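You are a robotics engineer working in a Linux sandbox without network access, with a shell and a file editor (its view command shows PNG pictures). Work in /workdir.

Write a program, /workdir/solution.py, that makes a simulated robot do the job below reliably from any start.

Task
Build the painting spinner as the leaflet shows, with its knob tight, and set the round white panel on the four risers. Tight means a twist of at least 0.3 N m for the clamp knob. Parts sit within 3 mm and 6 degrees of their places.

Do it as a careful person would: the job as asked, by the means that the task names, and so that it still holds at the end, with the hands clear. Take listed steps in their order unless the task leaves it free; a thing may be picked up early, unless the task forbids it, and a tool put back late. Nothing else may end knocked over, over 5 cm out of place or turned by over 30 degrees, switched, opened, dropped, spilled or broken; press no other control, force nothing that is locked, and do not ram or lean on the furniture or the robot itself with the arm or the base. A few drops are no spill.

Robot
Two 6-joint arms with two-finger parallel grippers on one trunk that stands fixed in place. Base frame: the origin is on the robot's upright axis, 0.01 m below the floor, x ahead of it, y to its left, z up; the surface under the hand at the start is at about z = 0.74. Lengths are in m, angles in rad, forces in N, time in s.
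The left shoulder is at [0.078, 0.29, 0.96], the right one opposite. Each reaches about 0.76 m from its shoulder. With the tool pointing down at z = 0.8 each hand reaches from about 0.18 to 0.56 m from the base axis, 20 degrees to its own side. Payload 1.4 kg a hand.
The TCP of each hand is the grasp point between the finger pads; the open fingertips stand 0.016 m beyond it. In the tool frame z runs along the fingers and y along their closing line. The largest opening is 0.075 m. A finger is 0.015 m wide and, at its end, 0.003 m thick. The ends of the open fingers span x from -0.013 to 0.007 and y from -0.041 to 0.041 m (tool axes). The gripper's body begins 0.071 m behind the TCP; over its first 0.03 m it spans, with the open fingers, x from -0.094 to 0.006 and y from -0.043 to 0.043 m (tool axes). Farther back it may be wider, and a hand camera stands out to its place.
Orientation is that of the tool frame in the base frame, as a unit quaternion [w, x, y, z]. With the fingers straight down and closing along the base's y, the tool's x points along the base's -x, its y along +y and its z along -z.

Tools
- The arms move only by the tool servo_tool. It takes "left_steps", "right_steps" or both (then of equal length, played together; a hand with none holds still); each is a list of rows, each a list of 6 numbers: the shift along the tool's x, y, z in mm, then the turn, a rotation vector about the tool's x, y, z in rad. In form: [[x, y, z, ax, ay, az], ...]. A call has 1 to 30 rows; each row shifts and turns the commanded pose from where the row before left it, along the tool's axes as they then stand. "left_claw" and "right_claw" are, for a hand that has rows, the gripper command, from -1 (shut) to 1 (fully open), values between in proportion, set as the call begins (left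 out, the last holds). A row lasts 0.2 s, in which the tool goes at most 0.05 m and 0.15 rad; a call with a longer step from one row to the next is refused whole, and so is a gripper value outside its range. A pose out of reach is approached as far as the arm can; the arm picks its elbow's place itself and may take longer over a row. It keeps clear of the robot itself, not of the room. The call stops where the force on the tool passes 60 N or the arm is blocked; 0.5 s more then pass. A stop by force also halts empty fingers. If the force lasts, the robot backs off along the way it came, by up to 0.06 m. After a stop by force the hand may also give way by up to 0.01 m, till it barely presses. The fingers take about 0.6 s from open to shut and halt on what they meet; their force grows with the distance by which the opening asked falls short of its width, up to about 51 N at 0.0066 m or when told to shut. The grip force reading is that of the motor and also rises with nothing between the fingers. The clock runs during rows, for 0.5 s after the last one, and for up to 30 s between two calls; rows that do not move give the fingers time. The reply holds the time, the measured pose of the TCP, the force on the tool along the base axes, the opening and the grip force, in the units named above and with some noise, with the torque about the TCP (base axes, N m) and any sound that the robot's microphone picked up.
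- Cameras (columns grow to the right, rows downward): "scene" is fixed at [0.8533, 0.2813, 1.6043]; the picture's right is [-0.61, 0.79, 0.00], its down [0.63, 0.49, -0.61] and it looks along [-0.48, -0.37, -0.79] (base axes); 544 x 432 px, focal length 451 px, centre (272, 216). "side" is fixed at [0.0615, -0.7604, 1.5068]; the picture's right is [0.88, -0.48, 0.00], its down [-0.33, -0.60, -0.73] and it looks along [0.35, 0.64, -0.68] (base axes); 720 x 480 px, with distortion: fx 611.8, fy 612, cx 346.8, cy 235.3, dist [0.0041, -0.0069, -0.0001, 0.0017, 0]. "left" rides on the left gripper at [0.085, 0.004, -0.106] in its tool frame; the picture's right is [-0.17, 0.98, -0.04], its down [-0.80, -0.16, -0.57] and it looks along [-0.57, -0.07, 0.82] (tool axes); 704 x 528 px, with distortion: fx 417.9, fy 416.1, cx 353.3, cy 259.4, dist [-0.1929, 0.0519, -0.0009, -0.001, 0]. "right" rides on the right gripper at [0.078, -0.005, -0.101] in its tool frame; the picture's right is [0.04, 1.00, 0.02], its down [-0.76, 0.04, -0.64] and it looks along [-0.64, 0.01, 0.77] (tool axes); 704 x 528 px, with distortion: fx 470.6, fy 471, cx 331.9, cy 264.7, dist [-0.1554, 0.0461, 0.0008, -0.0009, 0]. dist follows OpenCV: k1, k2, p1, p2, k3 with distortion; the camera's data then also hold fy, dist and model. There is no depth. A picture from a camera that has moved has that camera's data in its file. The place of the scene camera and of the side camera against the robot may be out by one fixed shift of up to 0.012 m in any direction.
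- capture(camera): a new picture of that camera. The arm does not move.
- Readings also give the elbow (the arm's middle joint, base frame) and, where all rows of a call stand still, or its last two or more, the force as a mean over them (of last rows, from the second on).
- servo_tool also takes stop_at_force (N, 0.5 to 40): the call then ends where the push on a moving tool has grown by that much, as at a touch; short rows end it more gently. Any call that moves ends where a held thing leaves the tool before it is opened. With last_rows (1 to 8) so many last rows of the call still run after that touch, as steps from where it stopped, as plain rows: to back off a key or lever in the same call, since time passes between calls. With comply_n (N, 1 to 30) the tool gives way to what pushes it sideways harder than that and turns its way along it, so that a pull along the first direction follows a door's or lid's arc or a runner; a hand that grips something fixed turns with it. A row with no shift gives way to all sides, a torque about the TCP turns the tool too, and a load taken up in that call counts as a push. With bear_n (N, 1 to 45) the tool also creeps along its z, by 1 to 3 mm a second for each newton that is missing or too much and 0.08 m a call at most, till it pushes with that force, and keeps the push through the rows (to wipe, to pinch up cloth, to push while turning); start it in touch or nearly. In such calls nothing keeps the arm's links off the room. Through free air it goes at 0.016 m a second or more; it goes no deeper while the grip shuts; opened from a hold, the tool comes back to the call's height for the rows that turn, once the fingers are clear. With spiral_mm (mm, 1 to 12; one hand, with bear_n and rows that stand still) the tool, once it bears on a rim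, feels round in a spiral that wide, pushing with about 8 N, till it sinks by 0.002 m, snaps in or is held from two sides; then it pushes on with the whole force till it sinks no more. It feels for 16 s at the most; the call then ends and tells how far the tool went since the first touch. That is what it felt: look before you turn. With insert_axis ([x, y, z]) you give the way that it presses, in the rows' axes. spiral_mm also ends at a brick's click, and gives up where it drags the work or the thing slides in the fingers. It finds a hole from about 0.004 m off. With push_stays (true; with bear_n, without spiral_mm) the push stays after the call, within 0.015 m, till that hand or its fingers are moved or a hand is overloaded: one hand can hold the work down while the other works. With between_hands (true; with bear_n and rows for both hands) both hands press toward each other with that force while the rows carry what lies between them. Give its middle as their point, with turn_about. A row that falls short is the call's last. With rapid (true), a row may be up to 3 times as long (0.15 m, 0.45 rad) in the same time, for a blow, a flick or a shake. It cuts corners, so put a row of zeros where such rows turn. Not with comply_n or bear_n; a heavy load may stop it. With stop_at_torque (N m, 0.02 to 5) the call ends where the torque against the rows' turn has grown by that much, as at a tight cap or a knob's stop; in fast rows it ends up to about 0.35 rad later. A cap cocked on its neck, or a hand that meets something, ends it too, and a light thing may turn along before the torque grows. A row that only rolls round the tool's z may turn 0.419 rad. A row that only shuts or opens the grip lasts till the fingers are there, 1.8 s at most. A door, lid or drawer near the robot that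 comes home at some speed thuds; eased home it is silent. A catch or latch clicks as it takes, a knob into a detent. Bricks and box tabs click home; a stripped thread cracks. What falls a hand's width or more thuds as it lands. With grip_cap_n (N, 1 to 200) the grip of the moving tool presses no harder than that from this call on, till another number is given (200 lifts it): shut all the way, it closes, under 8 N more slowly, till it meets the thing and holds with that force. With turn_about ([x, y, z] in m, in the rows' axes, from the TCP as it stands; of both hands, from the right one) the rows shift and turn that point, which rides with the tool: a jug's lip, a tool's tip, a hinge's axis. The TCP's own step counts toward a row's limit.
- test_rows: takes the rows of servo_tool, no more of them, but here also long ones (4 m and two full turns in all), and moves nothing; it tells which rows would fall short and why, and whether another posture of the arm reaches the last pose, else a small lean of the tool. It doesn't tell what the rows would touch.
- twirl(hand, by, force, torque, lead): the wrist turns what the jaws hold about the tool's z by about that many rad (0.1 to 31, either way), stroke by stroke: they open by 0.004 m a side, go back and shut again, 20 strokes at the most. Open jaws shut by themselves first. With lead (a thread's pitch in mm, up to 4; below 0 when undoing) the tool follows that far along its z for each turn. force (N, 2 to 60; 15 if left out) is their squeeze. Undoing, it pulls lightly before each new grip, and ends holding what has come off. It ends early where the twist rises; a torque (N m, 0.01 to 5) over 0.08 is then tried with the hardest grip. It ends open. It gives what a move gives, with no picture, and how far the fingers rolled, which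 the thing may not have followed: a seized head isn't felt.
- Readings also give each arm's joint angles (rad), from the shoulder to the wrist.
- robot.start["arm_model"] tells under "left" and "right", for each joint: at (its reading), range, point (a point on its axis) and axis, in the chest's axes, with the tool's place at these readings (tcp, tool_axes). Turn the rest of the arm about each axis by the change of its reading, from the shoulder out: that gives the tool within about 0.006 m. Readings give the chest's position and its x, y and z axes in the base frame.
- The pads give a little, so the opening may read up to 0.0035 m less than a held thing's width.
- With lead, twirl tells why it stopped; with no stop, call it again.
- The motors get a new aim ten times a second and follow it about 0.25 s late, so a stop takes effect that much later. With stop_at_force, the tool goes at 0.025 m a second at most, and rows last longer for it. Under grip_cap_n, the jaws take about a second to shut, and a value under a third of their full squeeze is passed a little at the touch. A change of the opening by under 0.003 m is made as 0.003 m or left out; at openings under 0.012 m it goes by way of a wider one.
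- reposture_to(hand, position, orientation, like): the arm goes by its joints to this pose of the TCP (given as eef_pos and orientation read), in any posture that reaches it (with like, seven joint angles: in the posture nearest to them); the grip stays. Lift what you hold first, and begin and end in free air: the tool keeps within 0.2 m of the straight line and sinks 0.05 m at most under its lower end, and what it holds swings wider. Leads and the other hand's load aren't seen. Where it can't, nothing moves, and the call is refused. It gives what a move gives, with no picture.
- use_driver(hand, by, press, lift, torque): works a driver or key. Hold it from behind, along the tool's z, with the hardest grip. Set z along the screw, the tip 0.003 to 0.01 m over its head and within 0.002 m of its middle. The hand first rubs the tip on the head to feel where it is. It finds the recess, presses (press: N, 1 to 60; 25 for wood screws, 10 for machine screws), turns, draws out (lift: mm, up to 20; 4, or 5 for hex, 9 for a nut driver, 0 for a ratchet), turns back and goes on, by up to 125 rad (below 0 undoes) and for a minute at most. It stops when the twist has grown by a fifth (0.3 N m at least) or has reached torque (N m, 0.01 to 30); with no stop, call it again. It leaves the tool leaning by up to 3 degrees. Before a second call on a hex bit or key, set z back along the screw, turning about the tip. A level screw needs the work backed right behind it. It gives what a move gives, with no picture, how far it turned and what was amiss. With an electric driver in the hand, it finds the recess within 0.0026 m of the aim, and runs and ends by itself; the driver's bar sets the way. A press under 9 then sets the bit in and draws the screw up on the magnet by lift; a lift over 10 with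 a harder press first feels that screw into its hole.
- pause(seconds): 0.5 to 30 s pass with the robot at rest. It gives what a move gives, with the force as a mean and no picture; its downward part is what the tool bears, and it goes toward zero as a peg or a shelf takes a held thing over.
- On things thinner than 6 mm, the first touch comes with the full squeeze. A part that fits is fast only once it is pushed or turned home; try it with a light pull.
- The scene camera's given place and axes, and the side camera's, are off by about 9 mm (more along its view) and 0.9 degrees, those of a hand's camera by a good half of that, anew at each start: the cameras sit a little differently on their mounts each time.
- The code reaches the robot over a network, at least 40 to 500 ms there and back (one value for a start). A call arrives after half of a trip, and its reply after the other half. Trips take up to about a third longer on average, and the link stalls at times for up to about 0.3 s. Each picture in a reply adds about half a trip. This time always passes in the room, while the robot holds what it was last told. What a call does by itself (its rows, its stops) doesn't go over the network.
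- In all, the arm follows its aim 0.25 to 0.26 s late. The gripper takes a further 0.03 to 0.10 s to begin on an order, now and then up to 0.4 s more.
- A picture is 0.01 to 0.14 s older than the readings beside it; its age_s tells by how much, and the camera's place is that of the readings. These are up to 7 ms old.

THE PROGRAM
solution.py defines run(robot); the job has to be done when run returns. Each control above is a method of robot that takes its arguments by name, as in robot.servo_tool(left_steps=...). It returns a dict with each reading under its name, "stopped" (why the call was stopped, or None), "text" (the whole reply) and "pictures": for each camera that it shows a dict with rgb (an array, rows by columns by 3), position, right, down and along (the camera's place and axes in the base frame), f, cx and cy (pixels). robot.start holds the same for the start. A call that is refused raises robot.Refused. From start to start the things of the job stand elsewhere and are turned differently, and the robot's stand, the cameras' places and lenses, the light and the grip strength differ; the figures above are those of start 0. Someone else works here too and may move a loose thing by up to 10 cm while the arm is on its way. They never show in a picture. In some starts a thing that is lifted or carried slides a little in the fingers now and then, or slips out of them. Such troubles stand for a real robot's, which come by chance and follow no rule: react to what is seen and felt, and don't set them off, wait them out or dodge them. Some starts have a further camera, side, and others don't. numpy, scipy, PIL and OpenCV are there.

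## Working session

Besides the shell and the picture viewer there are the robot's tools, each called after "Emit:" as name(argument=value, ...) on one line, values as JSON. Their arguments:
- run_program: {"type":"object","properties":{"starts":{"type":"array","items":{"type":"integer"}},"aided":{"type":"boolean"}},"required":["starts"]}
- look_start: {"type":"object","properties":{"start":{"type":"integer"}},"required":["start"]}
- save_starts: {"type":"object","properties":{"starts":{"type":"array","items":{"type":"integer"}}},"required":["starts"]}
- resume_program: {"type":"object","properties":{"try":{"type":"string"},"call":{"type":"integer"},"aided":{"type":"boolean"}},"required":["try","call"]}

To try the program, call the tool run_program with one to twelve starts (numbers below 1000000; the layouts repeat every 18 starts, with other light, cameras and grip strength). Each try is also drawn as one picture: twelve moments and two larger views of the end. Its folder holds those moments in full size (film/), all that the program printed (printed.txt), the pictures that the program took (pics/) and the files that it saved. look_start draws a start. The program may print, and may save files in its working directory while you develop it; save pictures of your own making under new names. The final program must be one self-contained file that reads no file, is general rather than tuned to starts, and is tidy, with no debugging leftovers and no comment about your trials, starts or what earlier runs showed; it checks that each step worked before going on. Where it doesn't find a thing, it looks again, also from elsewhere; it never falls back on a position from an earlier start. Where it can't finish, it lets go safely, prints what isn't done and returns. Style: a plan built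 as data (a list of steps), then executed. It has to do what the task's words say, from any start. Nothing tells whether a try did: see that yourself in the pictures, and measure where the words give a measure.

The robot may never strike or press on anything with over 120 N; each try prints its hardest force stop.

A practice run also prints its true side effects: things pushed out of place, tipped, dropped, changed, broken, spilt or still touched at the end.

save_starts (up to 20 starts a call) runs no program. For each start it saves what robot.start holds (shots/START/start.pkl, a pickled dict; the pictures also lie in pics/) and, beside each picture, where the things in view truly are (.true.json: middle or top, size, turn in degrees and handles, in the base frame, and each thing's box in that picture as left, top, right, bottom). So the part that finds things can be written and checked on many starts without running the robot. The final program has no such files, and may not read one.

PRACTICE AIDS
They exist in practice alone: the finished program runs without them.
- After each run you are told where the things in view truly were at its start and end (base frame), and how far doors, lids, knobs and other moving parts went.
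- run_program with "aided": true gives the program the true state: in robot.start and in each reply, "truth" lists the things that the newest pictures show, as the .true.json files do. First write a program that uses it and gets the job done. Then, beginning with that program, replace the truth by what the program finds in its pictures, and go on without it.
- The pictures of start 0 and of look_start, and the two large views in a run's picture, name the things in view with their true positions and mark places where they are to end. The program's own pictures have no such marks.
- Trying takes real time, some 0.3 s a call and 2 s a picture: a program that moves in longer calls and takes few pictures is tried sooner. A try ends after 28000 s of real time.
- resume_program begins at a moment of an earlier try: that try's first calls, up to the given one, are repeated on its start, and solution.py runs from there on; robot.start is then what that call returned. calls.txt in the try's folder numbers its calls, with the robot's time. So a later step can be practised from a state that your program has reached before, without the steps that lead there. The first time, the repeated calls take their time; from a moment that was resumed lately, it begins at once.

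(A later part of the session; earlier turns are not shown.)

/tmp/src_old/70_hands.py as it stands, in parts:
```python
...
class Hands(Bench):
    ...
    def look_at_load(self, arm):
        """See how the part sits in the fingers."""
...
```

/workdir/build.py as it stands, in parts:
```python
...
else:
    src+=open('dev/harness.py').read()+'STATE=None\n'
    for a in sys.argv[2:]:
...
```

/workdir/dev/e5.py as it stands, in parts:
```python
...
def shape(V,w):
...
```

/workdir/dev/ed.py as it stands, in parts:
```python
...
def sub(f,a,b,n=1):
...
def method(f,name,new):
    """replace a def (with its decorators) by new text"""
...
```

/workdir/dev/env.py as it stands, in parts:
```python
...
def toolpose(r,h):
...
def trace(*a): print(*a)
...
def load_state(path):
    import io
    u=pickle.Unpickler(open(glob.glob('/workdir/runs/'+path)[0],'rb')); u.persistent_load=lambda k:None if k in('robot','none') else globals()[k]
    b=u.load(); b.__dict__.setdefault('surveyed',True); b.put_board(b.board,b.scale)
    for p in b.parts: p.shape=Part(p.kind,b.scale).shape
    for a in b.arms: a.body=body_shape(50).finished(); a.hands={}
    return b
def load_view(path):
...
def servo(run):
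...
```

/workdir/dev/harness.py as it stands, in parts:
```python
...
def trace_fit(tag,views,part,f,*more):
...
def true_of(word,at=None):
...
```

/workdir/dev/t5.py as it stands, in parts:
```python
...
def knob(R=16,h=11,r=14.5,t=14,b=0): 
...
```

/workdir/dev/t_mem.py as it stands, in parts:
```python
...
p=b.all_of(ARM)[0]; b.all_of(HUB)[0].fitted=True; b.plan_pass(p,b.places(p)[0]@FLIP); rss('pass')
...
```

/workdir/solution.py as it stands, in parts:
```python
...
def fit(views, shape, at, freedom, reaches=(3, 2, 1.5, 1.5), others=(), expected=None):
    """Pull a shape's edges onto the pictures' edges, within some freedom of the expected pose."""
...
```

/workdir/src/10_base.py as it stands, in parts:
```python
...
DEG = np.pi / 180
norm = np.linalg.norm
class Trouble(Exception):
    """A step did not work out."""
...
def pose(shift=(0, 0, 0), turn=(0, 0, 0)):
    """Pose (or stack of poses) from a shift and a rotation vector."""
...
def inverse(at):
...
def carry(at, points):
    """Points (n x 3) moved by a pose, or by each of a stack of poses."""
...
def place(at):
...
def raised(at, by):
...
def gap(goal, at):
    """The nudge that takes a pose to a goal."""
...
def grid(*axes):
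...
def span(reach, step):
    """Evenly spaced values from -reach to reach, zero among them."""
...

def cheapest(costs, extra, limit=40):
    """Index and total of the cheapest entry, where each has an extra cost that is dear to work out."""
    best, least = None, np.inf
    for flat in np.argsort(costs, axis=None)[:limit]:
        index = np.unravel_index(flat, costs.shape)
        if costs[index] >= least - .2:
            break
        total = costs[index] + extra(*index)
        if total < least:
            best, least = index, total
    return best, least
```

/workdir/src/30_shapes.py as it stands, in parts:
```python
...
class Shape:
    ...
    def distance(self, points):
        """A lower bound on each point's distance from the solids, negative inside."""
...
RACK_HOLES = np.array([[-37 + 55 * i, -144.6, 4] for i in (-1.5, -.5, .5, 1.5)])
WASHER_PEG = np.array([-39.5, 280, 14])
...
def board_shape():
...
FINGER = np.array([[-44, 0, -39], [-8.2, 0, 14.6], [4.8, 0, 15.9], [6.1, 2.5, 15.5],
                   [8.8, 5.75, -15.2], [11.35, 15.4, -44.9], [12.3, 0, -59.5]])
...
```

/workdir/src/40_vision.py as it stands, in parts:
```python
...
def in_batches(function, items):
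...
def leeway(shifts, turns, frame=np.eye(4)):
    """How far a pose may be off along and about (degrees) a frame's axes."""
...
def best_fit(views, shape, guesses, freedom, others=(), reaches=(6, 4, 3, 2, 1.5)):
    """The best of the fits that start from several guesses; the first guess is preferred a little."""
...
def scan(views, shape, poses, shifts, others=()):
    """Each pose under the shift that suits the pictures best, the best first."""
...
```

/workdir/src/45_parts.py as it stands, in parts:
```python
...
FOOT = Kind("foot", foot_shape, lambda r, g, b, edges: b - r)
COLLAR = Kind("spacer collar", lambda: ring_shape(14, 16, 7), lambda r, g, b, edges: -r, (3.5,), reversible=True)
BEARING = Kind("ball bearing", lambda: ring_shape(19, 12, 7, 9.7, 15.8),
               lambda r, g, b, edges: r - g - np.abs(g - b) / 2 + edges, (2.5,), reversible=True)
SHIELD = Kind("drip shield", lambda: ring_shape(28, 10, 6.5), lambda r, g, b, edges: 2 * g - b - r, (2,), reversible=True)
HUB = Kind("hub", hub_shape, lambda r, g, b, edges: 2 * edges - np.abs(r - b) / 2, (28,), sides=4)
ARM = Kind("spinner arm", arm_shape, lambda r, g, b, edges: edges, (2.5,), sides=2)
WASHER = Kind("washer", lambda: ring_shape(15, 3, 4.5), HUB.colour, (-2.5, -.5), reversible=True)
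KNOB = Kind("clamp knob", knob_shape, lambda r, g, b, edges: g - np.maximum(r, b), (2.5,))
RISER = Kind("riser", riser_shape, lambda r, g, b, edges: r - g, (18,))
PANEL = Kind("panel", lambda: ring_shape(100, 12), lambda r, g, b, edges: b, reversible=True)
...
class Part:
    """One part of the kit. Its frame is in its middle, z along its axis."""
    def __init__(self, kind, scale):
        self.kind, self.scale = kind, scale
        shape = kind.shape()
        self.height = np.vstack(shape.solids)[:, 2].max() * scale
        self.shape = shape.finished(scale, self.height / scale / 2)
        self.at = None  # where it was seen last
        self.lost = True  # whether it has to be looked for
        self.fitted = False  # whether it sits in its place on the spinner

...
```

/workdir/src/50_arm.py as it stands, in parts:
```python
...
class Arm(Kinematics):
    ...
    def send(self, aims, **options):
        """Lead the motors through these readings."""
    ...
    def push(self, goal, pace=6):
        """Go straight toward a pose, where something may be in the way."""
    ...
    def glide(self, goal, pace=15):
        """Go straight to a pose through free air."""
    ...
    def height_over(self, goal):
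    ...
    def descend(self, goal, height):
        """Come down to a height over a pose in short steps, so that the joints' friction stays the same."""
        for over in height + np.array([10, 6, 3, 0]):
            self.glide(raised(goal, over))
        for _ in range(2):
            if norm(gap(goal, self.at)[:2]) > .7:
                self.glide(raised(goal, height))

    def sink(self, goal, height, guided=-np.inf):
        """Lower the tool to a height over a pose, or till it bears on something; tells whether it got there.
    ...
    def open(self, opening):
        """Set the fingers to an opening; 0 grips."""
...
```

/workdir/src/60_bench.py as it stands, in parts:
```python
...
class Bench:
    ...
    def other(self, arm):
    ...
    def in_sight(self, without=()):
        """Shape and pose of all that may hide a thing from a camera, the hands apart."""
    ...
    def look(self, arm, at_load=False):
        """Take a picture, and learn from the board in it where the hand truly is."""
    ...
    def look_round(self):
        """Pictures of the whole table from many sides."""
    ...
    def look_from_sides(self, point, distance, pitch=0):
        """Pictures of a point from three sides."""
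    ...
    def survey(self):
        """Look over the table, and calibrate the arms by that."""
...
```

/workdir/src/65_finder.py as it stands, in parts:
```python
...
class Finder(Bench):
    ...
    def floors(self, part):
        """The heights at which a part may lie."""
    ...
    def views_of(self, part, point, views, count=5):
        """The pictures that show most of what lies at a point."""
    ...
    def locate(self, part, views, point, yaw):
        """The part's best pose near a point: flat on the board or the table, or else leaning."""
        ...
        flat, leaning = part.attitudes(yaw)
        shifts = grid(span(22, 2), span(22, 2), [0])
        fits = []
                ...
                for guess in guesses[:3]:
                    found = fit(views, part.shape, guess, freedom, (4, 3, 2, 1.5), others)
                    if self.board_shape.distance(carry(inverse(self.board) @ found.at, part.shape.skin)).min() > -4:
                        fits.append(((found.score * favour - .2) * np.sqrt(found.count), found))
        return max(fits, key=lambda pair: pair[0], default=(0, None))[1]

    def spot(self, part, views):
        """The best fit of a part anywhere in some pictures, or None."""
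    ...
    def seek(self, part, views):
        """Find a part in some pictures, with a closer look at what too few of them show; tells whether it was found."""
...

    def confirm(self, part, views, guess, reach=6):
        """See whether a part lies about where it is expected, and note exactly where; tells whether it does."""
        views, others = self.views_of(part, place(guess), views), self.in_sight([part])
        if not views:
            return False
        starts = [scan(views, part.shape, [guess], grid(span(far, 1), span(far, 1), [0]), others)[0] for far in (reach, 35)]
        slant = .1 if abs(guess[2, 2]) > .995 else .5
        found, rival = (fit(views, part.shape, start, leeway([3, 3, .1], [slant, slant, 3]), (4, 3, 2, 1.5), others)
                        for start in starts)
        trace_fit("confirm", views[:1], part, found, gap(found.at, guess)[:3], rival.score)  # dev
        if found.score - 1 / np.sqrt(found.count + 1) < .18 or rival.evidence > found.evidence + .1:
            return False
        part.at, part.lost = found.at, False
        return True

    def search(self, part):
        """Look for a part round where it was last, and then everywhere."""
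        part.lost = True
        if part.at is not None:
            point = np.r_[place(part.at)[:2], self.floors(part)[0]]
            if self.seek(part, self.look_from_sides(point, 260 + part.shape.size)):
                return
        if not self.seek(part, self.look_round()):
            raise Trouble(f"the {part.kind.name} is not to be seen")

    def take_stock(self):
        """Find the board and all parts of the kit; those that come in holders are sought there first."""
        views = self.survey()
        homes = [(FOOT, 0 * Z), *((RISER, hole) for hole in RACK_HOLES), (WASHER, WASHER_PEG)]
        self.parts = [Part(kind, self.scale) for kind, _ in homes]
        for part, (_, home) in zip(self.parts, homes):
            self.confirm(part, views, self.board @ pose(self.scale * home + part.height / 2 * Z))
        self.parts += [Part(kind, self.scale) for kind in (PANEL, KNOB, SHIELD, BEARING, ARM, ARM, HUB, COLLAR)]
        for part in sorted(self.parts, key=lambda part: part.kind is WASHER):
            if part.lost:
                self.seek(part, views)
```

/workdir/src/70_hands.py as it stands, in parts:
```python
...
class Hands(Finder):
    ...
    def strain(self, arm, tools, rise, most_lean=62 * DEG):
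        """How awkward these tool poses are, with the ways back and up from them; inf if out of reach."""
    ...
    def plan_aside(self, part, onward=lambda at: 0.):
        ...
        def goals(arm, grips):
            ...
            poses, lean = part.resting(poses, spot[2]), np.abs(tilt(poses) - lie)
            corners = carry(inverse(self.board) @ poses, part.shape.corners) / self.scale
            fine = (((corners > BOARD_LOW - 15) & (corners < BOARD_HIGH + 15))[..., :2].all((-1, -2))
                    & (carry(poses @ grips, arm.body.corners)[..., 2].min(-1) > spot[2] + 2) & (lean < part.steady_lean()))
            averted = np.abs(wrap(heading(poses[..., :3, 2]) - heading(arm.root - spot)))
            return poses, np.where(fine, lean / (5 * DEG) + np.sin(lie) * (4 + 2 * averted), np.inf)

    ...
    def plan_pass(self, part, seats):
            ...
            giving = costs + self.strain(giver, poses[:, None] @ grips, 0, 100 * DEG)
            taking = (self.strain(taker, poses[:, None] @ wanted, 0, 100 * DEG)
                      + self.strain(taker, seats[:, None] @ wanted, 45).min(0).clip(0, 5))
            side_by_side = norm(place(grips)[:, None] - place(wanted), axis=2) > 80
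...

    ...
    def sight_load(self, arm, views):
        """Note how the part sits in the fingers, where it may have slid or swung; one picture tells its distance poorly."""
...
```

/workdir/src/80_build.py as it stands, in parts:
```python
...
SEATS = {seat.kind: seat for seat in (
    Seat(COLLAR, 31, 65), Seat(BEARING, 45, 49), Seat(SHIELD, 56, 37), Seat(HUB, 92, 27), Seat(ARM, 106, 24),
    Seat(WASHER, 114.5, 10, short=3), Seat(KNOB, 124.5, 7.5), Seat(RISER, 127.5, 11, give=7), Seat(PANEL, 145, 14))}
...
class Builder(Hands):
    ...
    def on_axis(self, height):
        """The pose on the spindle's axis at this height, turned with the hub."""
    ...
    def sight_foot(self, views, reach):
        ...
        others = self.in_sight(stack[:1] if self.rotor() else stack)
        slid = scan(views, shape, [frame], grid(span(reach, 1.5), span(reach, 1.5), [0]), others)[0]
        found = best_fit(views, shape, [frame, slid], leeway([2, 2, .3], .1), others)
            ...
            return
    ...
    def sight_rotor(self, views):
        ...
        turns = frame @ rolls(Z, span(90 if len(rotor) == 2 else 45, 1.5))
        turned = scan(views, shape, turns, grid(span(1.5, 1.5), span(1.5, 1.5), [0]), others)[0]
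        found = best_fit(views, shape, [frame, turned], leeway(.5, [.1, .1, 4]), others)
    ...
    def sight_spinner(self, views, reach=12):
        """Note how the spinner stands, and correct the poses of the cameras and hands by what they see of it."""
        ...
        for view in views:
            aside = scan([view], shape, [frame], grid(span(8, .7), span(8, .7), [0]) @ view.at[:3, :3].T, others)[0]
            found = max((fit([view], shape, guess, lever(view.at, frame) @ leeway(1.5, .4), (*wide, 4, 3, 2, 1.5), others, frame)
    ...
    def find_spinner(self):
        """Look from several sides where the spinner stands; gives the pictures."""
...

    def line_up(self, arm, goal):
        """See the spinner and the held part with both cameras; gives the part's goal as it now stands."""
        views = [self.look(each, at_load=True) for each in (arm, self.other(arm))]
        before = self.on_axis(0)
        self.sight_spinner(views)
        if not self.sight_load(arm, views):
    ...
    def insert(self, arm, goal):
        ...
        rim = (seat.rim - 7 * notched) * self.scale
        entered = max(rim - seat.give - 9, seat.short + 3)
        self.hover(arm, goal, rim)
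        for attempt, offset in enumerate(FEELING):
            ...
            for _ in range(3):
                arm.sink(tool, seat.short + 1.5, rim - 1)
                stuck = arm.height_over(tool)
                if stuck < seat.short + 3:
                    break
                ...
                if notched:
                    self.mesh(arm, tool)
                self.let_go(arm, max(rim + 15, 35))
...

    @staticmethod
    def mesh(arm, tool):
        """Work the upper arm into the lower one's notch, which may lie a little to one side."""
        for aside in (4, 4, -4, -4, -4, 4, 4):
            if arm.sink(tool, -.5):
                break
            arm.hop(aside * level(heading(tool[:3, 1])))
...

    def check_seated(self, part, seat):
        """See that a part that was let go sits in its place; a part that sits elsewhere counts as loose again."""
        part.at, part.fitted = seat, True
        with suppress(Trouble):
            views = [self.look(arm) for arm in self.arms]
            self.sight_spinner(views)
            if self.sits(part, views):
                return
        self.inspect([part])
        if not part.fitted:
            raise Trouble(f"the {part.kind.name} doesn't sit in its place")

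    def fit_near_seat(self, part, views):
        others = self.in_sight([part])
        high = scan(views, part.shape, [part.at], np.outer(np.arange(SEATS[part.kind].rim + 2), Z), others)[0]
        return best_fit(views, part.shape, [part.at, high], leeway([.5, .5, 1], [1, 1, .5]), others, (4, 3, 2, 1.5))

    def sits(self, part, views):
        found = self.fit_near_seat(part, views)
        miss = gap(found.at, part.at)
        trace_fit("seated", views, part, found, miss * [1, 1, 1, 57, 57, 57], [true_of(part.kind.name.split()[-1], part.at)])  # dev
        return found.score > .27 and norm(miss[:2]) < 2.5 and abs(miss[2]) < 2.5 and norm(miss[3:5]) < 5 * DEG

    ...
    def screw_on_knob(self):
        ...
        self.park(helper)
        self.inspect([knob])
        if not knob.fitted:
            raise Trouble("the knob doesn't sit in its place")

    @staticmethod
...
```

```bash
cd /workdir && cat > /tmp/w.py <<'EOF'
exec(open('/workdir/dev/env.py').read())
import re
for run in sorted(glob.glob('/workdir/runs/02[56]_*')+glob.glob('/workdir/runs/030_*')):
    L=open(run+'/trace.txt').read().split('\n'); r=run.split('/')[-1]
    S={c:(k,x) for c,k,x in servo(r)}
    for i,l in enumerate(L):
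        if ' hover ' in l and 'ar(' in l and re.search(r't1[78]\d\)',l):
            c=int(l.split()[0]); j=next(j for j in range(i,len(L)) if 'seated' in L[j] or 'held' in L[j])
            last=max(int(x.split()[0]) for x in L[i:j] if ' sink' in x or 'hopped' in x or 'wiggled' in x)
            vs=[f for f in sorted(glob.glob(run+'/views/*.pkl')) if int(f[-8:-4])<c][-2:]
            d=[d for d in (pickle.load(open(f,'rb')) for f in vs) if any(p[2] for p in d['parts'])][0]; side=d['side']
            T0=toolpose(S[c][1],side); T1=toolpose(S[last][1],side); g=d['grip']
            h0=float(l.split('[')[1].split(']')[0].split()[2])
            print(r,c,'tcp %.1f  middle %.1f'%(h0+T1[2,3]-T0[2,3],h0+(T1@inverse(g))[2,3]-(T0@inverse(g))[2,3]),'off %.0f'%g[0,3],S[last][1][side+'_ft_force'],S[last][1][side+'_moment'],L[j].split('] ')[-1][-32:])
EOF
OMP_NUM_THREADS=1 python /tmp/w.py
```

```text
025_start12 412 tcp 1.2  middle 4.1 off -77 [-0.2, 3.8, 8.7] [-0.46, -0.07, -0.07] ['ar(571 -90 860 y109 t171)']
025_start12 462 tcp 11.9  middle 14.0 off -67 [-1.8, 4.3, 7.9] [-0.41, -0.13, -0.08] 7 -0.1  -0.23 -0.14 -0.42 -0.02]
025_start12 475 tcp 4.7  middle 6.0 off -76 [-2.9, 3.1, 5.1] [-0.18, -0.1, -0.08] ['ar(570 -89 855 y107 t180)']
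025_start16 252 tcp 4.5  middle 4.7 off -50 [-0.8, 0.0, 8.7] [0.29, -0.14, 0.06] ['ar(508 -229 842 y-131 t171)']
025_start16 298 tcp 11.2  middle 11.1 off -72 [-0.9, -1.8, 11.4] [0.57, -0.32, 0.03] 9  0.03 -1.13  0.67 -0.89 -0.15]
025_start16 312 tcp 10.8  middle 10.7 off -71 [-2.6, -2.0, 8.3] [0.43, -0.27, 0.01] 2 -0.13 -0.25  0.18 -0.21  0.11]
025_start16 324 tcp 4.8  middle 4.7 off -71 [-1.8, -0.7, 8.3] [0.42, -0.23, 0.02] ['ar(509 -229 837 y-131 t180)']
025_start3 241 tcp 4.4  middle 4.7 off -51 [-1.6, 2.9, 7.1] [-0.24, -0.02, -0.04] ['ar(392 -38 849 y81 t180)']
025_start8 269 tcp 1.2  middle 2.2 off 76 [-0.9, -1.5, 5.7] [0.29, -0.11, 0.03] ['ar(509 -124 847 y-109 t180)']
026_start108 293 tcp 11.0  middle 11.1 off -51 [0.6, 0.7, 11.6] [-0.32, -0.32, 0.01]    0.23 -0.04  0.1  -0.15 -0.27]
026_start108 306 tcp 4.2  middle 4.0 off -52 [-1.0, 1.3, 11.9] [-0.25, -0.36, -0.07] ['ar(465 -159 856 y151 t180)']
026_start109 244 tcp -0.4  middle -0.5 off -54 [0.7, 1.3, 3.4] [-0.05, -0.06, 0.01] ['ar(406 -87 838 y170 t180)']
026_start112 313 tcp 0.1  middle 1.0 off -76 [1.6, 0.2, -0.5] [-0.04, 0.05, -0.01] ['ar(526 -84 840 y-112 t180)']
026_start113 246 tcp 12.3  middle 12.9 off -73 [-1.1, 0.0, 6.3] [-0.16, -0.27, -0.04] 5 -0.36  1.15 -0.66 -0.19  0.36]
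026_start113 259 tcp 2.6  middle 2.3 off -72 [-1.3, 0.4, 8.0] [-0.29, -0.4, 0.0] ['ar(546 -46 847 y159 t171)']
026_start113 306 tcp 2.9  middle 3.4 off -75 [-1.6, 1.4, 8.4] [-0.25, -0.36, -0.02] ['ar(546 -46 842 y159 t180)']
026_start114 273 tcp -0.1  middle -0.3 off 74 [-1.1, 0.4, 3.7] [-0.07, -0.21, -0.08] ['ar(458 -153 841 y-31 t180)']
026_start117 302 tcp 11.3  middle 11.5 off -52 [-2.0, 1.9, 11.4] [-0.34, -0.31, 0.01] 1 -0.   -0.32  0.   -0.12 -0.  ]
026_start117 314 tcp 0.1  middle -0.3 off -52 [-1.2, 0.3, -1.9] [0.06, 0.0, -0.06] ['ar(506 -164 855 y150 t180)']
030_start110 309 tcp -2.2  middle -0.8 off -76 [-2.5, 1.2, 7.3] [-0.27, -0.22, -0.01] ['ar(526 -138 863 y150 t171)']
030_start110 357 tcp -2.3  middle -1.5 off -75 [-4.1, 1.2, 6.2] [-0.21, -0.29, -0.05] ['ar(527 -138 858 y151 t180)']
030_start115 260 tcp -1.4  middle -1.3 off -75 [-3.1, -1.6, 7.1] [-0.06, -0.59, -0.06] ['ar(437 -142 862 y-20 t170)']
030_start115 307 tcp -0.5  middle -0.6 off -52 [-3.2, -0.8, 10.7] [-0.05, -0.46, -0.1] ['ar(437 -143 857 y-21 t180)']
030_start118 235 tcp -4.0  middle -1.1 off 79 [-1.9, -3.3, 6.5] [0.36, 0.01, 0.04] ['ar(471 -54 851 y-109 t180)']
030_start119 275 tcp -0.6  middle -0.4 off -53 [-0.2, -1.4, -0.1] [0.01, 0.0, 0.01] ['ar(492 -80 840 y70 t180)']
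030_start121 265 tcp -2.3  middle -0.6 off -74 [-0.4, 0.1, 6.3] [-0.08, -0.22, 0.08] ['ar(516 -73 848 y160 t180)']
030_start122 272 tcp -1.0  middle -1.3 off 54 [-3.5, 2.3, 9.7] [-0.18, -0.22, 0.02] ['ar(483 -61 855 y160 t171)']
030_start123 232 tcp -1.4  middle -1.0 off -76 [-0.1, -0.7, 3.9] [0.13, -0.03, 0.04] ['ar(474 -81 841 y-112 t180)']
```

```bash
cd /workdir && for s in 121 122 119; do echo == $s; grep -n "TROUBLE\|blocked\|wiggled" runs/030_start$s/trace.txt | cut -c1-200 | head -30; done; grep -o "^[0-9]* \|fo([0-9 -]*" runs/030_start121/trace.txt | grep -B1 "fo(" | grep -v "^--" | paste - - | uniq -f1
```

```text
== 121
186:187 t344 TROUBLE lay an arm in the hub, notch up the spinner arm is not where it was ['fit_part', 'take', 'reach_for', 'approach', 'refresh', 'refresh']
260:271 t513 blocked [ 6.29 -2.93  3.59] ar(515 -75 855 y160 t178) fo(514 -75 788 y-92 t0)
261:272 t518 wiggled [ 5.65 -2.15  3.34] [-0.5  0.   7.6] ar(515 -74 855 y159 t178) fo(514 -75 788 y-92 t0)
292:305 t580 blocked [ 3.91 -3.62  8.34] wa(521 -79 866 y-159 t2) fo(516 -73 788 y-91 t0)
== 122
260:278 t481 blocked [ 0.31 -0.17  3.32] ar(483 -62 857 y160 t179) fo(482 -60 791 y-85 t0)
261:279 t485 wiggled [-0.68 -0.56  2.89] [-2.6  2.3  6.5] ar(483 -62 857 y159 t178) fo(482 -60 791 y-85 t0)
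538:679 t1364 TROUBLE lay the panel on the risers the panel seems to have moved ['lay_panel', 'take_panel']
== 119
141:134 t267 blocked [ 2.82 -3.01 33.46] sh(494 -86 827 y-48 t2) fo(492 -80 780 y-90 t0)
228:232 t454 TROUBLE lay the other arm across it, notch down the right arm stopped short: stopped in row 5 (right hand): the held thing left the tool; the commanded pose is now the measured one ['fit_
290:308 t620 blocked [ 0.92 -1.41  9.14] wa(493 -83 857 y39 t0) fo(492 -80 780 y-90 t0)
304:319 t639 blocked [ 5.76 -6.62  8.26] wa(497 -90 858 y38 t3) fo(492 -80 780 y-90 t0)
305:320 t644 wiggled [ 5.28 -6.22  8.35] [1.5 0.2 6.5] wa(497 -89 858 y38 t3) fo(492 -80 780 y-90 t0)
319:331 t663 blocked [-0.63 -1.04  6.93] wa(494 -82 857 y39 t1) fo(492 -80 780 y-90 t0)
320:332 t667 wiggled [0.32 0.28 2.31] [0.4 1.3 5.2] wa(493 -81 850 y39 t0) fo(492 -80 780 y-90 t0)
62 	fo(508 -71 788 
271 	fo(514 -75 788 
297 	fo(516 -73 788 
504 	fo(515 -76 788 
```

```bash
cd /workdir && W=170 dev/tr 030_start121 258 320 "tie\| foot \| turn \| rotor \|spot"; W=170 dev/tr 030_start119 296 335 "tie\| foot \| turn \| rotor \|spot"; W=170 dev/tr 030_start119 125 136 "tie\| foot \| turn \| rotor \|spot"; W=190 dev/tr 030_start122 272 300 "tie\| foot \| turn \| rotor \|spot"
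```

```text
261 fit#40 held spinner arm sc .57 n513 [511.7 -69.9 889.3] tilt 179.6 [-.03 .02 -.11 .44 0. -.23]
261 lined [-.31 1.57 37.38] ar(509 -70 885 y160 t180) fo(508 -71 788 y-92 t0) hu(508 -71 835 y160 t0)
265 hover [-.35 .06 19.05] 16.26 ar(508 -71 866 y159 t179) fo(508 -71 788 y-92 t0)
266 sink 15.90 0 [.46 .18 16.66] [-.1 -.5 .3]
267 sink 12.40 0 [.09 .39 12.76] [.6 -.8 -.9]
268 sink 8.90 0 [.42 .79 9.34] [-.3 1.2 -1.4]
269 sink 5.40 0 [.73 .3 6.76] [-1. .9 -.6]
270 sink -.86 0 [5.02 -2.35 4.74] [-.8 .6 5.6]
271 sink -4.36 3.44 [6.29 -2.93 3.59] [-.6 -.8 7.1]
271 blocked [6.29 -2.93 3.59] ar(515 -75 855 y160 t178) fo(514 -75 788 y-92 t0)
272 wiggled [5.65 -2.15 3.34] [-.5 0. 7.6] ar(515 -74 855 y159 t178) fo(514 -75 788 y-92 t0)
273 sink -7.48 2.88 [7.34 -2.01 2.18] [-2.2 .6 7.4]
274 hopped 4 [9.2 -2.53 1.64] [-1.9 -.8 8.5] ar(518 -75 855 y160 t177)
275 hopped 4 [5.86 -1.47 -2.08] [-.4 .1 6.3] ar(515 -73 848 y160 t179)
280 fit#41 seated spinner arm sc .62 n600 [520.4 -72. 851.9] tilt 179.8 [-.37 -.01 -.05 -.24 .04 -.01] ['ar(516 -73 848 y160 t180)']
280 CHECKPOINT lay the other arm across it, notch down wall 969 cpu 104
280 take washer left 3.79 lean 40.00 40.00
285 fit#42 confirm washer sc .43 n100 [480.9 199.5 765.3] tilt .0 [-.17 .73 0.] [.28]
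290 gripped 27.60 28.69 [-1.52 1.01 -.12 0 .01 0.]
292 fit#43 held washer sc .77 n57 [478.5 198.1 796.3] tilt 12.9 [-2.77 .03 -7.89 .13 12.69 -.13]
297 fit#44 held washer sc .58 n85 [522.5 -73.3 882.1] tilt 11.8 [3.67 .13 7.97 -.24 -12.03 .27]
297 lined [1.88 -1.6 22.06] wa(519 -76 878 y-158 t13) fo(516 -73 788 y-91 t0) hu(517 -73 835 y160 t0)
301 hover [-.32 -.46 14.36] 9.56 wa(516 -75 870 y-158 t1) fo(516 -73 788 y-91 t0)
302 sink 10.62 0 [.49 -.34 11.16] [.2 .4 .6]
303 sink 7.12 0 [2.93 -2.32 9.53] [1.5 -1.1 4.2]
304 sink 3.62 2.08 [3.33 -2.32 8.93] [-1.5 1.1 5.5]
305 sink .12 3.12 [3.91 -3.62 8.34] [-2.3 2.4 5.5]
305 blocked [3.91 -3.62 8.34] wa(521 -79 866 y-159 t2) fo(516 -73 788 y-91 t0)
308 fit#45 held washer sc .57 n86 [521.4 -73.6 884.1] tilt .4 [-.97 -.3 1.54 .1 .24 -.08]
308 lined [.48 -1.14 24.27] wa(517 -75 880 y-158 t0) fo(516 -73 788 y-91 t0) hu(517 -73 835 y160 t0)
314 hover [.29 -.67 13.3] 9.56 wa(517 -75 869 y-158 t1) fo(516 -73 788 y-91 t0)
315 sink 9.89 0 [.52 .34 12.47] [0. .3 -.5]
316 sink 6.39 .00 [-.55 .46 8.66] [.5 -.4 .6]
317 sink 2.89 .00 [.16 .77 5.77] [.2 .3 .1]
318 sink .39 .00 [.1 1.08 1.93] [-1.6 .8 .2]
301 fit#44 held washer sc .64 n82 [499.8 -78.1 882.7] tilt .6 [.25 -.11 -.15 .04 .49 -.03]
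301 lined [4.66 2.54 31.65] wa(497 -78 879 y40 t1) fo(492 -80 780 y-90 t0) hu(492 -80 827 y70 t0)
305 hover [-.17 .16 14.85] 9.50 wa(492 -81 862 y39 t0) fo(492 -80 780 y-90 t0)
306 sink 10.96 0 [.52 -.85 13.24] [.7 -.2 .7]
307 sink 7.46 .00 [.94 -.93 10.] [-.5 0. 2.]
308 sink 3.96 .24 [.92 -1.41 9.14] [-2.1 3. 8.2]
308 blocked [.92 -1.41 9.14] wa(493 -83 857 y39 t0) fo(492 -80 780 y-90 t0)
311 fit#45 held washer sc .64 n85 [496.6 -82.8 877.5] tilt .2 [-.19 .23 .35 -.14 .15 .12]
311 lined [1.35 -2.12 26.41] wa(493 -83 874 y39 t0) fo(492 -80 780 y-90 t0) hu(492 -80 827 y70 t0)
315 hover [-.43 -.21 13.82] 9.50 wa(491 -82 862 y39 t0) fo(492 -80 780 y-90 t0)
316 sink 10.24 0 [.49 -1.7 10.11] [-2.4 2. -.3]
317 sink 6.74 0 [1.81 -3.27 9.12] [1.1 -.1 2.6]
318 sink 3.24 .00 [3.59 -3.45 8.35] [-2.4 1.8 4.1]
319 sink -.26 .80 [5.76 -6.62 8.26] [.5 .5 7.4]
319 blocked [5.76 -6.62 8.26] wa(497 -90 858 y38 t3) fo(492 -80 780 y-90 t0)
320 wiggled [5.28 -6.22 8.35] [1.5 .2 6.5] wa(497 -89 858 y38 t3) fo(492 -80 780 y-90 t0)
323 fit#46 held washer sc .65 n84 [493.7 -83.5 876.9] tilt .5 [.13 -.07 -.11 -.02 .5 .02]
323 lined [-1.41 -2.58 25.84] wa(491 -83 873 y38 t1) fo(492 -80 780 y-90 t0) hu(492 -80 827 y70 t0)
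327 hover [.58 .3 14.44] 9.50 wa(494 -81 862 y39 t0) fo(492 -80 780 y-90 t0)
328 sink 10.67 0 [-.4 .54 9.34] [0. -.3 .7]
329 sink 7.17 0 [.19 .14 8.54] [-2.5 1.5 2.]
330 sink 3.67 0 [0. -.77 7.47] [-4.7 4.5 6.7]
331 sink .17 3.52 [-.63 -1.04 6.93] [-4.2 3.9 7.4]
331 blocked [-.63 -1.04 6.93] wa(494 -82 857 y39 t1) fo(492 -80 780 y-90 t0)
332 wiggled [.32 .28 2.31] [.4 1.3 5.2] wa(493 -81 850 y39 t0) fo(492 -80 780 y-90 t0)
127 fit#25 held drip shield sc .61 n212 [493.3 -78.8 852.2] tilt .5 [.73 .18 -.89 -.08 .46 .05]
127 lined [-.97 3.49 56.73] sh(492 -77 849 y-47 t0) fo(492 -80 780 y-90 t0) hu(378 -34 768 y121 t0)
131 hover [0. -.22 39.16] 35.16 sh(492 -81 831 y-48 t0) fo(492 -80 780 y-90 t0)
132 sink 35.66 0 [.73 .23 35.26] [1.2 -1. -1.3]
133 sink 32.16 0 [1.69 -1.14 34.08] [.4 -.3 1.5]
134 sink 28.66 .00 [2.82 -3.01 33.46] [-.5 .3 8.7]
134 blocked [2.82 -3.01 33.46] sh(494 -86 827 y-48 t2) fo(492 -80 780 y-90 t0)
272 hover [.13 -.54 19.82] 16.06 ar(483 -62 871 y160 t180) fo(482 -60 791 y-85 t0)
273 sink 16.39 0 [.44 -.43 17.32] [-2.2 1.5 -.8]
274 sink 12.89 0 [-.03 -.21 12.71] [-.9 1.6 -.6]
275 sink 9.39 0 [-.12 -.11 11.31] [.6 .4 .5]
276 sink 5.89 .00 [-.41 -.09 8.11] [-.8 -.7 .4]
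277 sink 2.39 .00 [.3 -.28 5.32] [.2 -1.9 5.4]
278 sink -2.43 3.52 [.31 -.17 3.32] [-2.5 .8 8.6]
278 blocked [.31 -.17 3.32] ar(483 -62 857 y160 t179) fo(482 -60 791 y-85 t0)
279 wiggled [-.68 -.56 2.89] [-2.6 2.3 6.5] ar(483 -62 857 y159 t178) fo(482 -60 791 y-85 t0)
280 sink -5.90 2.00 [-.86 -.15 .39] [-2.3 1.2 8.9]
281 sink -8.40 3.92 [-1.03 -.27 -1.03] [-3.5 2.3 9.7]
286 fit#43 seated spinner arm sc .27 n574 [483.4 -57.2 853.1] tilt 179.6 [.33 .43 -.23 -.32 -.3 .15] ['ar(483 -61 855 y160 t171)']
286 CHECKPOINT lay the other arm across it, notch down wall 978 cpu 114
286 take washer left 3.13 lean 31.99 32.00
291 fit#44 confirm washer sc .47 n99 [418.7 202.6 767.8] tilt .0 [.31 1.07 -.01] [.28]
296 gripped 26.50 28.35 [-.35 .32 .23 0. .01 0.]
298 fit#45 held washer sc .58 n60 [418.4 202.4 790.8] tilt 1.0 [.41 -.31 .3 .04 .85 -.03]
```

```bash
cd /workdir && cat > /tmp/e.py <<'EOF'
exec(open('/workdir/dev/ed.py').read())
# finder
method('65_finder','confirm','''
    def confirm(self, part, views, guess, reach=6):
        """See whether a part lies about where it is expected, and note exactly where; tells whether it does."""
        views, others = self.views_of(part, place(guess), views), self.in_sight([part])
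        if not views:
            return False
        starts = [scan(views, part.shape, [guess], level_shifts(far, 1), others)[0] for far in (reach, 35)]
        slant = .1 if abs(guess[2, 2]) > .995 else .5
        found, rival = (fit(views, part.shape, start, leeway([3, 3, .1], [slant, slant, 3]), (4, 3, 2, 1.5), others)
                        for start in starts)
        trace_fit("confirm", views[:1], part, found, gap(found.at, guess)[:3], rival.score)  # dev
        least = .08 if part.kind is WASHER and len(views) == 1 else .18  # the washer is as grey as the board
        if found.score - 1 / np.sqrt(found.count + 1) < least:
            return False
        if rival.evidence > found.evidence + .1:
            if norm(place(rival.at) - place(guess)) > reach + 2:
                return False
            found = rival
        part.at, part.lost = found.at, False
        return True
''')
method('65_finder','search','''
    def search(self, part):
        """Look for a part where it was last, in its holder if that is near, round about, and then everywhere."""
        part.lost = True
        if part.at is not None:
            point = np.r_[place(part.at)[:2], self.floors(part)[0]]
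            views = self.look_from_sides(point, 260 + part.shape.size)
            if part.home is not None and norm((place(part.home) - point)[:2]) < 80:
                self.confirm(part, views, part.home)
            if not part.lost or self.seek(part, views):
                return
        views = self.look_round()
        if not (part.home is not None and self.confirm(part, views, part.home) or self.seek(part, views)):
            raise Trouble(f"the {part.kind.name} is not to be seen")
''')
method('65_finder','take_stock','''
    def take_stock(self):
        """Find the board and all parts of the kit; those that come in holders are sought there first."""
        self.parts = []
        views = self.survey()
        for kind, home in ((FOOT, 0 * Z), *((RISER, hole) for hole in RACK_HOLES), (WASHER, WASHER_PEG)):
            part = Part(kind, self.scale)
            part.home = self.board @ pose(self.scale * home + part.height / 2 * Z)
            self.parts.append(part)
            self.confirm(part, views, part.home)
        self.parts += [Part(kind, self.scale) for kind in (PANEL, KNOB, SHIELD, BEARING, ARM, ARM, HUB, COLLAR)]
        for part in sorted(self.parts, key=lambda part: part.kind is WASHER):
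            if part.lost:
                self.seek(part, views)
''')
sub('45_parts','''        self.at = None  # where it was seen last
''','''        self.at = None  # where it was seen last
        self.home = None  # its pose in its holder, if it has one
''')
sub('10_base','''def cheapest(''','''def level_shifts(reach, step):
    return grid(span(reach, step), span(reach, step), [0])


def cheapest(''')
sub('65_finder','shifts = grid(span(22, 2), span(22, 2), [0])','shifts = level_shifts(22, 2)')
sub('65_finder','''                    if self.board_shape.distance(carry(inverse(self.board) @ found.at, part.shape.skin)).min() > -4:
''','''                    skin = carry(raised(found.at, 2), part.shape.skin)
                    if all(shape.distance(carry(inverse(at), skin)).min() > -4 for shape, at in others):
''')
sub('80_build','grid(span(reach, 1.5), span(reach, 1.5), [0])','level_shifts(reach, 1.5)')
sub('80_build','grid(span(1.5, 1.5), span(1.5, 1.5), [0])','level_shifts(1.5, 1.5)')
sub('80_build','grid(span(8, .7), span(8, .7), [0])','level_shifts(8, .7)')
# descend guard
sub('50_arm','''            self.glide(raised(goal, over))
        for _ in range(2):''','''            self.glide(raised(goal, over))
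            if self.force[2] > 9 and self.height_over(goal) > over + 3:
                self.grip_is_bad = True
                raise Trouble(f"the {self.load.kind.name} met something too early")
        for _ in range(2):''')
# seated check
method('80_build','check_seated','''
    def check_seated(self, part, seat):
        """See that a part that was let go sits in its place; a part that sits elsewhere counts as loose again."""
        part.at, part.fitted = seat, True
        with suppress(Trouble):
            views = [self.look(arm) for arm in self.arms]
            self.sight_spinner(views)
            if self.sits(part, self.fit_near_seat(part, views), .45 if part.kind is ARM else .35):
                return
        self.inspect(part)
''')
method('80_build','fit_near_seat','''
    def fit_near_seat(self, part, views):
        """The best fit of a part in its seat, or caught somewhere above that; an arm may then be canted."""
        others, lifts = self.in_sight([part]), np.outer(np.arange(SEATS[part.kind].rim + 2), Z)
        cants = pose(turn=grid(span(9, 9), span(4, 2), [0]) * DEG) if part.kind is ARM else np.eye(4)[None]
        guesses = [part.at, *scan(views, part.shape, part.at @ cants, lifts, others)[:3]]
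        found = best_fit(views, part.shape, guesses, leeway([.5, .5, 1], [1, 1, .5]), others, (4, 3, 2, 1.5))
        trace_fit("seated", views, part, found, gap(found.at, part.at) * [1, 1, 1, 57, 57, 57], [true_of(part.kind.name.split()[-1], part.at)])  # dev
        return found
''')
method('80_build','sits','''
    @staticmethod
    def sits(part, found, least_score):
        miss = gap(found.at, part.at)
        return found.score > least_score and norm(miss[:2]) < 2.5 and abs(miss[2]) < 2.5 and norm(miss[3:5]) < 5 * DEG
''')
method('80_build','inspect','''
    def inspect(self, part):
        """Look from several sides whether a part sits in its place."""
        found = self.fit_near_seat(part, self.find_spinner())
        if not self.sits(part, found, .27):
            part.at, part.fitted, part.lost = found.at, False, found.score < .3
            raise Trouble(f"the {part.kind.name} doesn't sit in its place")
''')
sub('80_build','''        self.inspect([knob])
        if not knob.fitted:
            raise Trouble("the knob doesn't sit in its place")
''','''        self.inspect(knob)
''')
EOF
python /tmp/e.py && grep -n "inspect" src/*.py
```

```text
src/80_build.py:338:        self.inspect(part)
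src/80_build.py:354:    def inspect(self, part):
src/80_build.py:469:        self.inspect(knob)
```

```bash
cd /workdir && cat > /tmp/e.py <<'EOF'
exec(open('/workdir/dev/ed.py').read())
method('50_arm','hop','''
    def hop(self, goal, aside):
        """Drag to one side, lift a little, and come down over a pose from the other side."""
        self.send(pose(np.outer((.7, 1.2), aside)) @ self.aim)
        for across, up in ((1.2, 9), (-1, 10), (-1, 3), (0, 3)):
            self.push(pose(across * aside + up * Z) @ goal, 4)
''')
method('80_build','mesh','''
    def mesh(self, arm, goal):
        """Work the upper arm into the lower one's notch. Where it catches, it swings in the fingers, so look too."""
        for aside in (4, 4, -4, -4, -4, 4, 4):
            if arm.sink(goal @ arm.grip, .5):
                self.sight_load(arm, self.look_at_load(arm))
                trace("meshed?", gap(arm.load_at, goal) * [1, 1, 1, 57, 57, 57], true_of("arm", arm.load_at))  # dev
                if gap(arm.load_at, goal)[2] < 3:
                    break
            arm.hop(goal @ arm.grip, aside * goal[:3, 1])
            trace("hopped", aside, gap(arm.at, goal @ arm.grip)[:3], arm.force, true_of("arm", arm.load_at), true_of("foot"))  # dev
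''')
sub('80_build','''    def line_up(self, arm, goal):
        """See the spinner and the held part with both cameras; gives the part's goal as it now stands."""
        views = [self.look(each, at_load=True) for each in (arm, self.other(arm))]
        before = self.on_axis(0)
''','''    def look_at_load(self, arm):
        return [self.look(each, at_load=True) for each in (arm, self.other(arm))]

    def line_up(self, arm, goal):
        """See the spinner and the held part with both cameras; gives the part's goal as it now stands."""
        views, before = self.look_at_load(arm), self.on_axis(0)
''')
sub('80_build','self.mesh(arm, tool)','self.mesh(arm, goal)')
sub('80_build','''        entered = max(rim - seat.give - 9, seat.short + 3)
''','''        low = 5.5 if notched else seat.short + 1.5
        entered = max(rim - seat.give - 9, low + 1.5)
''')
sub('80_build','arm.sink(tool, seat.short + 1.5, rim - 1)','arm.sink(tool, low, rim - 1)')
sub('80_build','if stuck < seat.short + 3:','if stuck < low + 1.5:')
sub('70_hands','''            corners = carry(inverse(self.board) @ poses, part.shape.corners) / self.scale
''','''            drop = (spot[2] + .5 - carry(poses @ grips, FINGER[1:3])[..., 2].min(-1)).clip(0, 10)
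            poses = raised(poses, drop)
            corners = carry(inverse(self.board) @ poses, part.shape.corners) / self.scale
''')
sub('70_hands','np.where(fine, lean / (5 * DEG) + np.sin(lie)','np.where(fine, drop + lean / (5 * DEG) + np.sin(lie)')
sub('70_hands','''            taking = (self.strain(taker, poses[:, None] @ wanted, 0, 100 * DEG)
''','''            taking = (in_batches(lambda some: self.strain(taker, some[:, None] @ wanted, 0, 100 * DEG), poses)
''')
sub('dev/harness.py',"    for p in b.parts: p.shape=Part(p.kind,b.scale).shape","    for p in b.parts: p.shape=Part(p.kind,b.scale).shape; p.__dict__.setdefault('home',p.at if p.kind in(WASHER,RISER) and not p.fitted else None)")
sub('dev/env.py',"    for p in b.parts: p.shape=Part(p.kind,b.scale).shape","    for p in b.parts: p.shape=Part(p.kind,b.scale).shape; p.__dict__.setdefault('home',p.at if p.kind in(WASHER,RISER) and not p.fitted else None)")
EOF
python /tmp/e.py && grep -n "staticmethod" -A1 src/80_build.py; OMP_NUM_THREADS=1 python dev/t_mem.py | tail -16; ls dev; ls runs/030_start122/states
```

```text
354:    @staticmethod
355-    def sits(part, found, least_score):
--
476:    @staticmethod
477-    def ideal_grip(part, grip):
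--
500:    @staticmethod
501-    def edge_grip(panel):
--
504:    @staticmethod
505-    def swung(arm, tools, by):
  confirm washer 0.45 502 [423. 207. 767.] peak 134
  found panel 0.73 681 [ 484. -356.  811.] peak 217
  found clamp knob 0.65 395 [585. 317. 761.] peak 208
  found drip shield 0.54 743 [378. 363. 752.] peak 208
  found ball bearing 0.54 984 [288. 176. 758.] peak 208
  found spinner arm 0.69 1468 [441.  78. 758.] peak 211
  found spinner arm 0.66 1599 [462. 139. 758.] peak 211
  found hub 0.37 1582 [347. 248. 782.] peak 209
  found spacer collar 0.68 588 [510. 183. 760.] peak 209
stock 322 peak 192
spot_board 322 peak 207
cal 322 peak 193
pass 383 peak 263
detour 383 peak 210
riser 383 peak 194
drag 383 peak 193
e1.py
e2.pkl
e2.py
e3.py
e4.py
e5.py
e6.py
e7.py
e8.py
ed.py
env.py
fake.py
fits.py
geo.py
harness.py
kin.py
lib0.py
lib1.py
mkstates.py
reach.py
scores.py
sheet.py
sv.py
t1.py
t2.pkl
t2.py
t3.py
t4.py
t5.py
t6.py
t7.py
t8.py
t_mem.py
t_tie.py
t_tie2.py
tr
truths.py
v.py
x1.py
x2.py
x3.py
x4.py
x5.py
x6.py
x7.py
x8.py
x_wig.py
z1.py
z2.py
z3.py
z4.py
z5.py
z6.py
z7.py
z8.py
120.pkl
153.pkl
184.pkl
215.pkl
249.pkl
286.pkl
315.pkl
48.pkl
525.pkl
556.pkl
590.pkl
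623.pkl
667.pkl
679.pkl
725.pkl
```

```bash
cd /workdir && cat > dev/t_seat.py <<'EOF'
exec(open('/workdir/dev/env.py').read())
import re
def trace(*a): pass
def trace_fit(*a): pass
def true_of(*a): return ''
word=sys.argv[1]
for run in sorted(sum([glob.glob('/workdir/runs/'+p) for p in sys.argv[2:]],[])):
    r=run.split('/')[-1]; L=open(run+'/trace.txt').read().split('\n'); V=sorted(glob.glob(run+'/views/*.pkl')); S=sorted(int(os.path.basename(f)[:-4]) for f in glob.glob(run+'/states/*.pkl'))
    for l in L:
        if 'seated' in l and word in l:
            c=int(l.split()[0]); vs=[load_view(f) for f in [f for f in V if int(f[-8:-4])<=c][-3:]]
            if vs[-1].d['side']!=vs[-2].d['side']: vs=vs[1:]
            b=load_state(f'{r}/states/{min(s for s in S if s>=c)}.pkl'); b0=load_state(f'{r}/states/{max(s for s in S if s<c)}.pkl')
            for p,q,(n,at,_) in zip(b.parts,b0.parts,vs[0].d['parts']): p.at=at; p.fitted=q.fitted
            p=min((p for p in b.parts if word in p.kind.name and not p.fitted),key=lambda p:norm(place(p.at)-place(b.on_axis(110)))); p.fitted=True; p.lost=False
            for v in vs: v.arm=b.arms[v.d['side']=='left']; v.read=v.d['read']
            t=time.time(); b.sight_spinner(vs); f=b.fit_near_seat(p,vs)
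            print(r,c,len(vs),'was',l.split(' sc ')[1][:4],'now %.2f'%f.score,(gap(f.at,p.at)*[1,1,1,57,57,57]).round(1),b.sits(p,f,.27),l[-8:-3],'%.1fs'%(time.time()-t))
EOF
OMP_NUM_THREADS=1 python dev/t_seat.py arm '02[56]_*' '030_*'
```

```text
025_start12 376 2 was 0.62 now 0.60 [-0.6  0.3  0.   0.3 -0.2  0. ] True 24 t0 2.0s
025_start12 425 2 was 0.47 now 0.57 [-0.3 -0.8  4.8 -3.4  8.  -0.2] False  t171 2.1s
025_start12 432 3 was 0.50 now 0.61 [-0.  -0.3  4.4 -3.7  8.1 -0.5] False  t171 3.1sTraceback (most recent call last):
  File "/workdir/dev/t_seat.py", line 18, in <module>
    print(r,c,len(vs),'was',l.split(' sc ')[1][:4],'now %.2f'%f.score,(gap(f.at,p.at)*[1,1,1,57,57,57]).round(1),b.sits(p,f,.27),l[-8:-3],'%.1fs'%(time.time()-t))
                            ~~~~~~~~~~~~~~~^^^
IndexError: list index out of range
```

```bash
cd /workdir && sed -i "s/if 'seated' in l and word in l:/if ' seated ' in l and word in l:/" dev/t_seat.py && OMP_NUM_THREADS=1 python dev/t_seat.py arm '02[56]_*' '030_*'
```

```text
025_start12 376 2 was 0.62 now 0.60 [-0.6  0.3  0.   0.3 -0.2  0. ] True 24 t0 2.1s
025_start12 425 2 was 0.47 now 0.57 [-0.3 -0.8  4.8 -3.4  8.  -0.2] False  t171 2.1s
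025_start12 432 3 was 0.50 now 0.61 [-0.  -0.3  4.4 -3.7  8.1 -0.5] False  t171 3.2s
025_start12 487 2 was 0.52 now 0.60 [ 0.1 -0.  -0.1  0.  -0.   0. ] True  t180 2.0s
025_start16 230 2 was 0.58 now 0.58 [ 0.1 -0.1  0.  -0.2  0.1  0. ] True 40 t0 2.2s
025_start16 263 2 was 0.47 now 0.58 [ 0.1 -0.   4.4  5.9  6.5 -0. ] False  t171 2.1s
025_start16 271 3 was 0.57 now 0.59 [ 0.1  0.2  4.3  6.1  6.  -0.4] False  t171 3.1s
025_start16 334 2 was 0.58 now 0.59 [ 0.3 -0.3 -0.2 -0.1 -0.1 -0.1] True  t180 2.1s
025_start3 219 2 was 0.69 now 0.68 [ 0.3 -0.   0.  -0.2 -0.1 -0. ] True 71 t0 2.1s
025_start3 253 2 was 0.64 now 0.64 [-0.  -0.2 -0.1 -0.1 -0.2  0. ] True  t180 2.1s
025_start8 247 2 was 0.61 now 0.61 [ 0.1 -0.1  0.   0.1 -0.1  0. ] True 61 t0 2.1s
025_start8 281 2 was 0.61 now 0.61 [ 0.3  0.1 -0.2 -0.  -0.2 -0. ] True  t180 2.1s
026_start108 272 2 was 0.65 now 0.65 [ 0.1  0.1 -0.  -0.1 -0.2 -0. ] True 20 t0 2.1s
026_start108 318 2 was 0.62 now 0.62 [-0.2  0.1  0.  -0.2  0.   0. ] True  t180 2.0s
026_start109 222 2 was 0.65 now 0.66 [-0.1 -0.6 -0.  -0.1 -0.2  0. ] True 00 t0 2.1s
026_start109 255 2 was 0.57 now 0.57 [ 0.2 -0.1 -0.1  0.2 -0.1 -0. ] True  t180 2.2s
026_start112 290 2 was 0.63 now 0.62 [-0.6  0.1  0.1 -0.1 -0.   0. ] True 59 t0 2.0s
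026_start112 323 2 was 0.61 now 0.59 [ 0.2  0.1 -0.1 -0.1 -0.1 -0. ] True  t180 2.1s
026_start113 224 2 was 0.64 now 0.63 [ 0.2  0.3 -0.1 -0.1 -0.4 -0. ] True 10 t0 2.0s
026_start113 271 2 was 0.47 now 0.62 [-0.6 -0.3  4.7 -8.9  1.9 -0.3] False  t171 2.0s
026_start113 278 3 was 0.59 now 0.59 [-0.3 -0.5  4.8 -8.8  2.   0.1] False  t171 3.0s
026_start113 318 2 was 0.64 now 0.64 [-0.3  0.1 -0.1 -0.1 -0.1  0. ] True  t180 2.0s
026_start114 250 2 was 0.66 now 0.66 [ 0.1  0.1 -0.  -0.1 -0.2 -0. ] True 20 t0 2.1s
026_start114 284 2 was 0.63 now 0.63 [ 0.1 -0.1 -0.2  0.2 -0.2  0. ] True  t180 2.1s
026_start117 281 2 was 0.63 now 0.63 [ 0.1  0.1 -0.1 -0.1 -0.1 -0. ] True 20 t0 2.0s
026_start117 325 2 was 0.60 now 0.60 [ 0.   0.  -0.1 -0.2  0.1  0. ] True  t180 2.1s
030_start110 286 2 was 0.64 now 0.64 [ 0.4  0.5 -0.  -0.1 -0.3  0. ] True 19 t0 2.1s
030_start110 322 2 was 0.42 now 0.56 [ 0.1  0.1  4.8 -7.8  4.4 -0.2] False  t171 2.2s
030_start110 330 3 was 0.50 now 0.53 [-0.2  0.2  4.4 -7.5  4.2  0.3] False  t171 3.1s
030_start110 370 2 was 0.58 now 0.58 [-0.3  0.1 -0.1 -0.3  0.   0. ] True  t180 2.1s
030_start115 239 2 was 0.68 now 0.68 [ 0.1  0.2  0.  -0.  -0.1 -0. ] True 69 t0 2.1s
030_start115 273 2 was 0.34 now 0.51 [ 0.1  0.2  5.2 -7.8  5.   0.5] False  t170 2.1s
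030_start115 281 3 was 0.62 now 0.64 [-0.1 -0.4  5.1 -8.5  4.7  0.9] False  t170 3.1s
030_start115 320 2 was 0.62 now 0.62 [-0.1 -0.2 -0.  -0.6  0.2 -0. ] True  t180 2.0s
030_start118 213 2 was 0.58 now 0.58 [ 0.1 -0.1  0.   0.  -0.  -0. ] True 61 t0 2.0s
030_start118 248 2 was 0.55 now 0.55 [ 0.4 -0.2 -0.2 -0.   0.1 -0.1] True  t180 2.0s
030_start119 219 2 was 0.62 now 0.62 [-0.3  0.  -0.  -0.3  0.1  0. ] True 60 t0 2.0s
030_start119 285 2 was 0.62 now 0.62 [ 0.   0.1 -0.1 -0.  -0.1  0. ] True  t180 2.0s
030_start121 243 2 was 0.65 now 0.65 [-0.1 -0.3  0.  -0.2 -0.1 -0. ] True 10 t0 2.0s
030_start121 280 2 was 0.62 now 0.62 [-0.4 -0.  -0.1 -0.2  0.  -0. ] True  t180 1.8s
030_start122 249 2 was 0.62 now 0.62 [ 0.1  0.   0.  -0.  -0.1 -0. ] True 11 t0 1.9s
030_start122 286 2 was 0.27 now 0.57 [ 0.1 -0.5  4.9 -7.3  5.1  0.3] False  t171 1.9s
030_start123 210 2 was 0.60 now 0.60 [ 0.1 -0.2  0.  -0.3  0.  -0. ] True 58 t0 1.9s
030_start123 242 2 was 0.60 now 0.60 [ 0.3 -0.2 -0.3 -0.2 -0.5 -0. ] True  t180 2.0s
```

```bash
cd /workdir && python build.py dev && cd dev && OMP_NUM_THREADS=1 W=1 timeout 300 python fake.py 17 2>&1 | tail -5
```

```text
2514 lines 127930 chars
17 coll:l3.1/40/40 bear:r1.2/24/24 shie:l3.1/40/40 hub:r3.7/40/40 arm:r0.5/0/0 arm:r0.5/0/0 wash:r2.3/16/16 knob:r2.0/24/24 br14 rise:r0.0/0/0 rise:r0.1/0/0 rise:r0.6/16/16 spin-30 rise:r0.0/0/0 pan1.0 30s
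```

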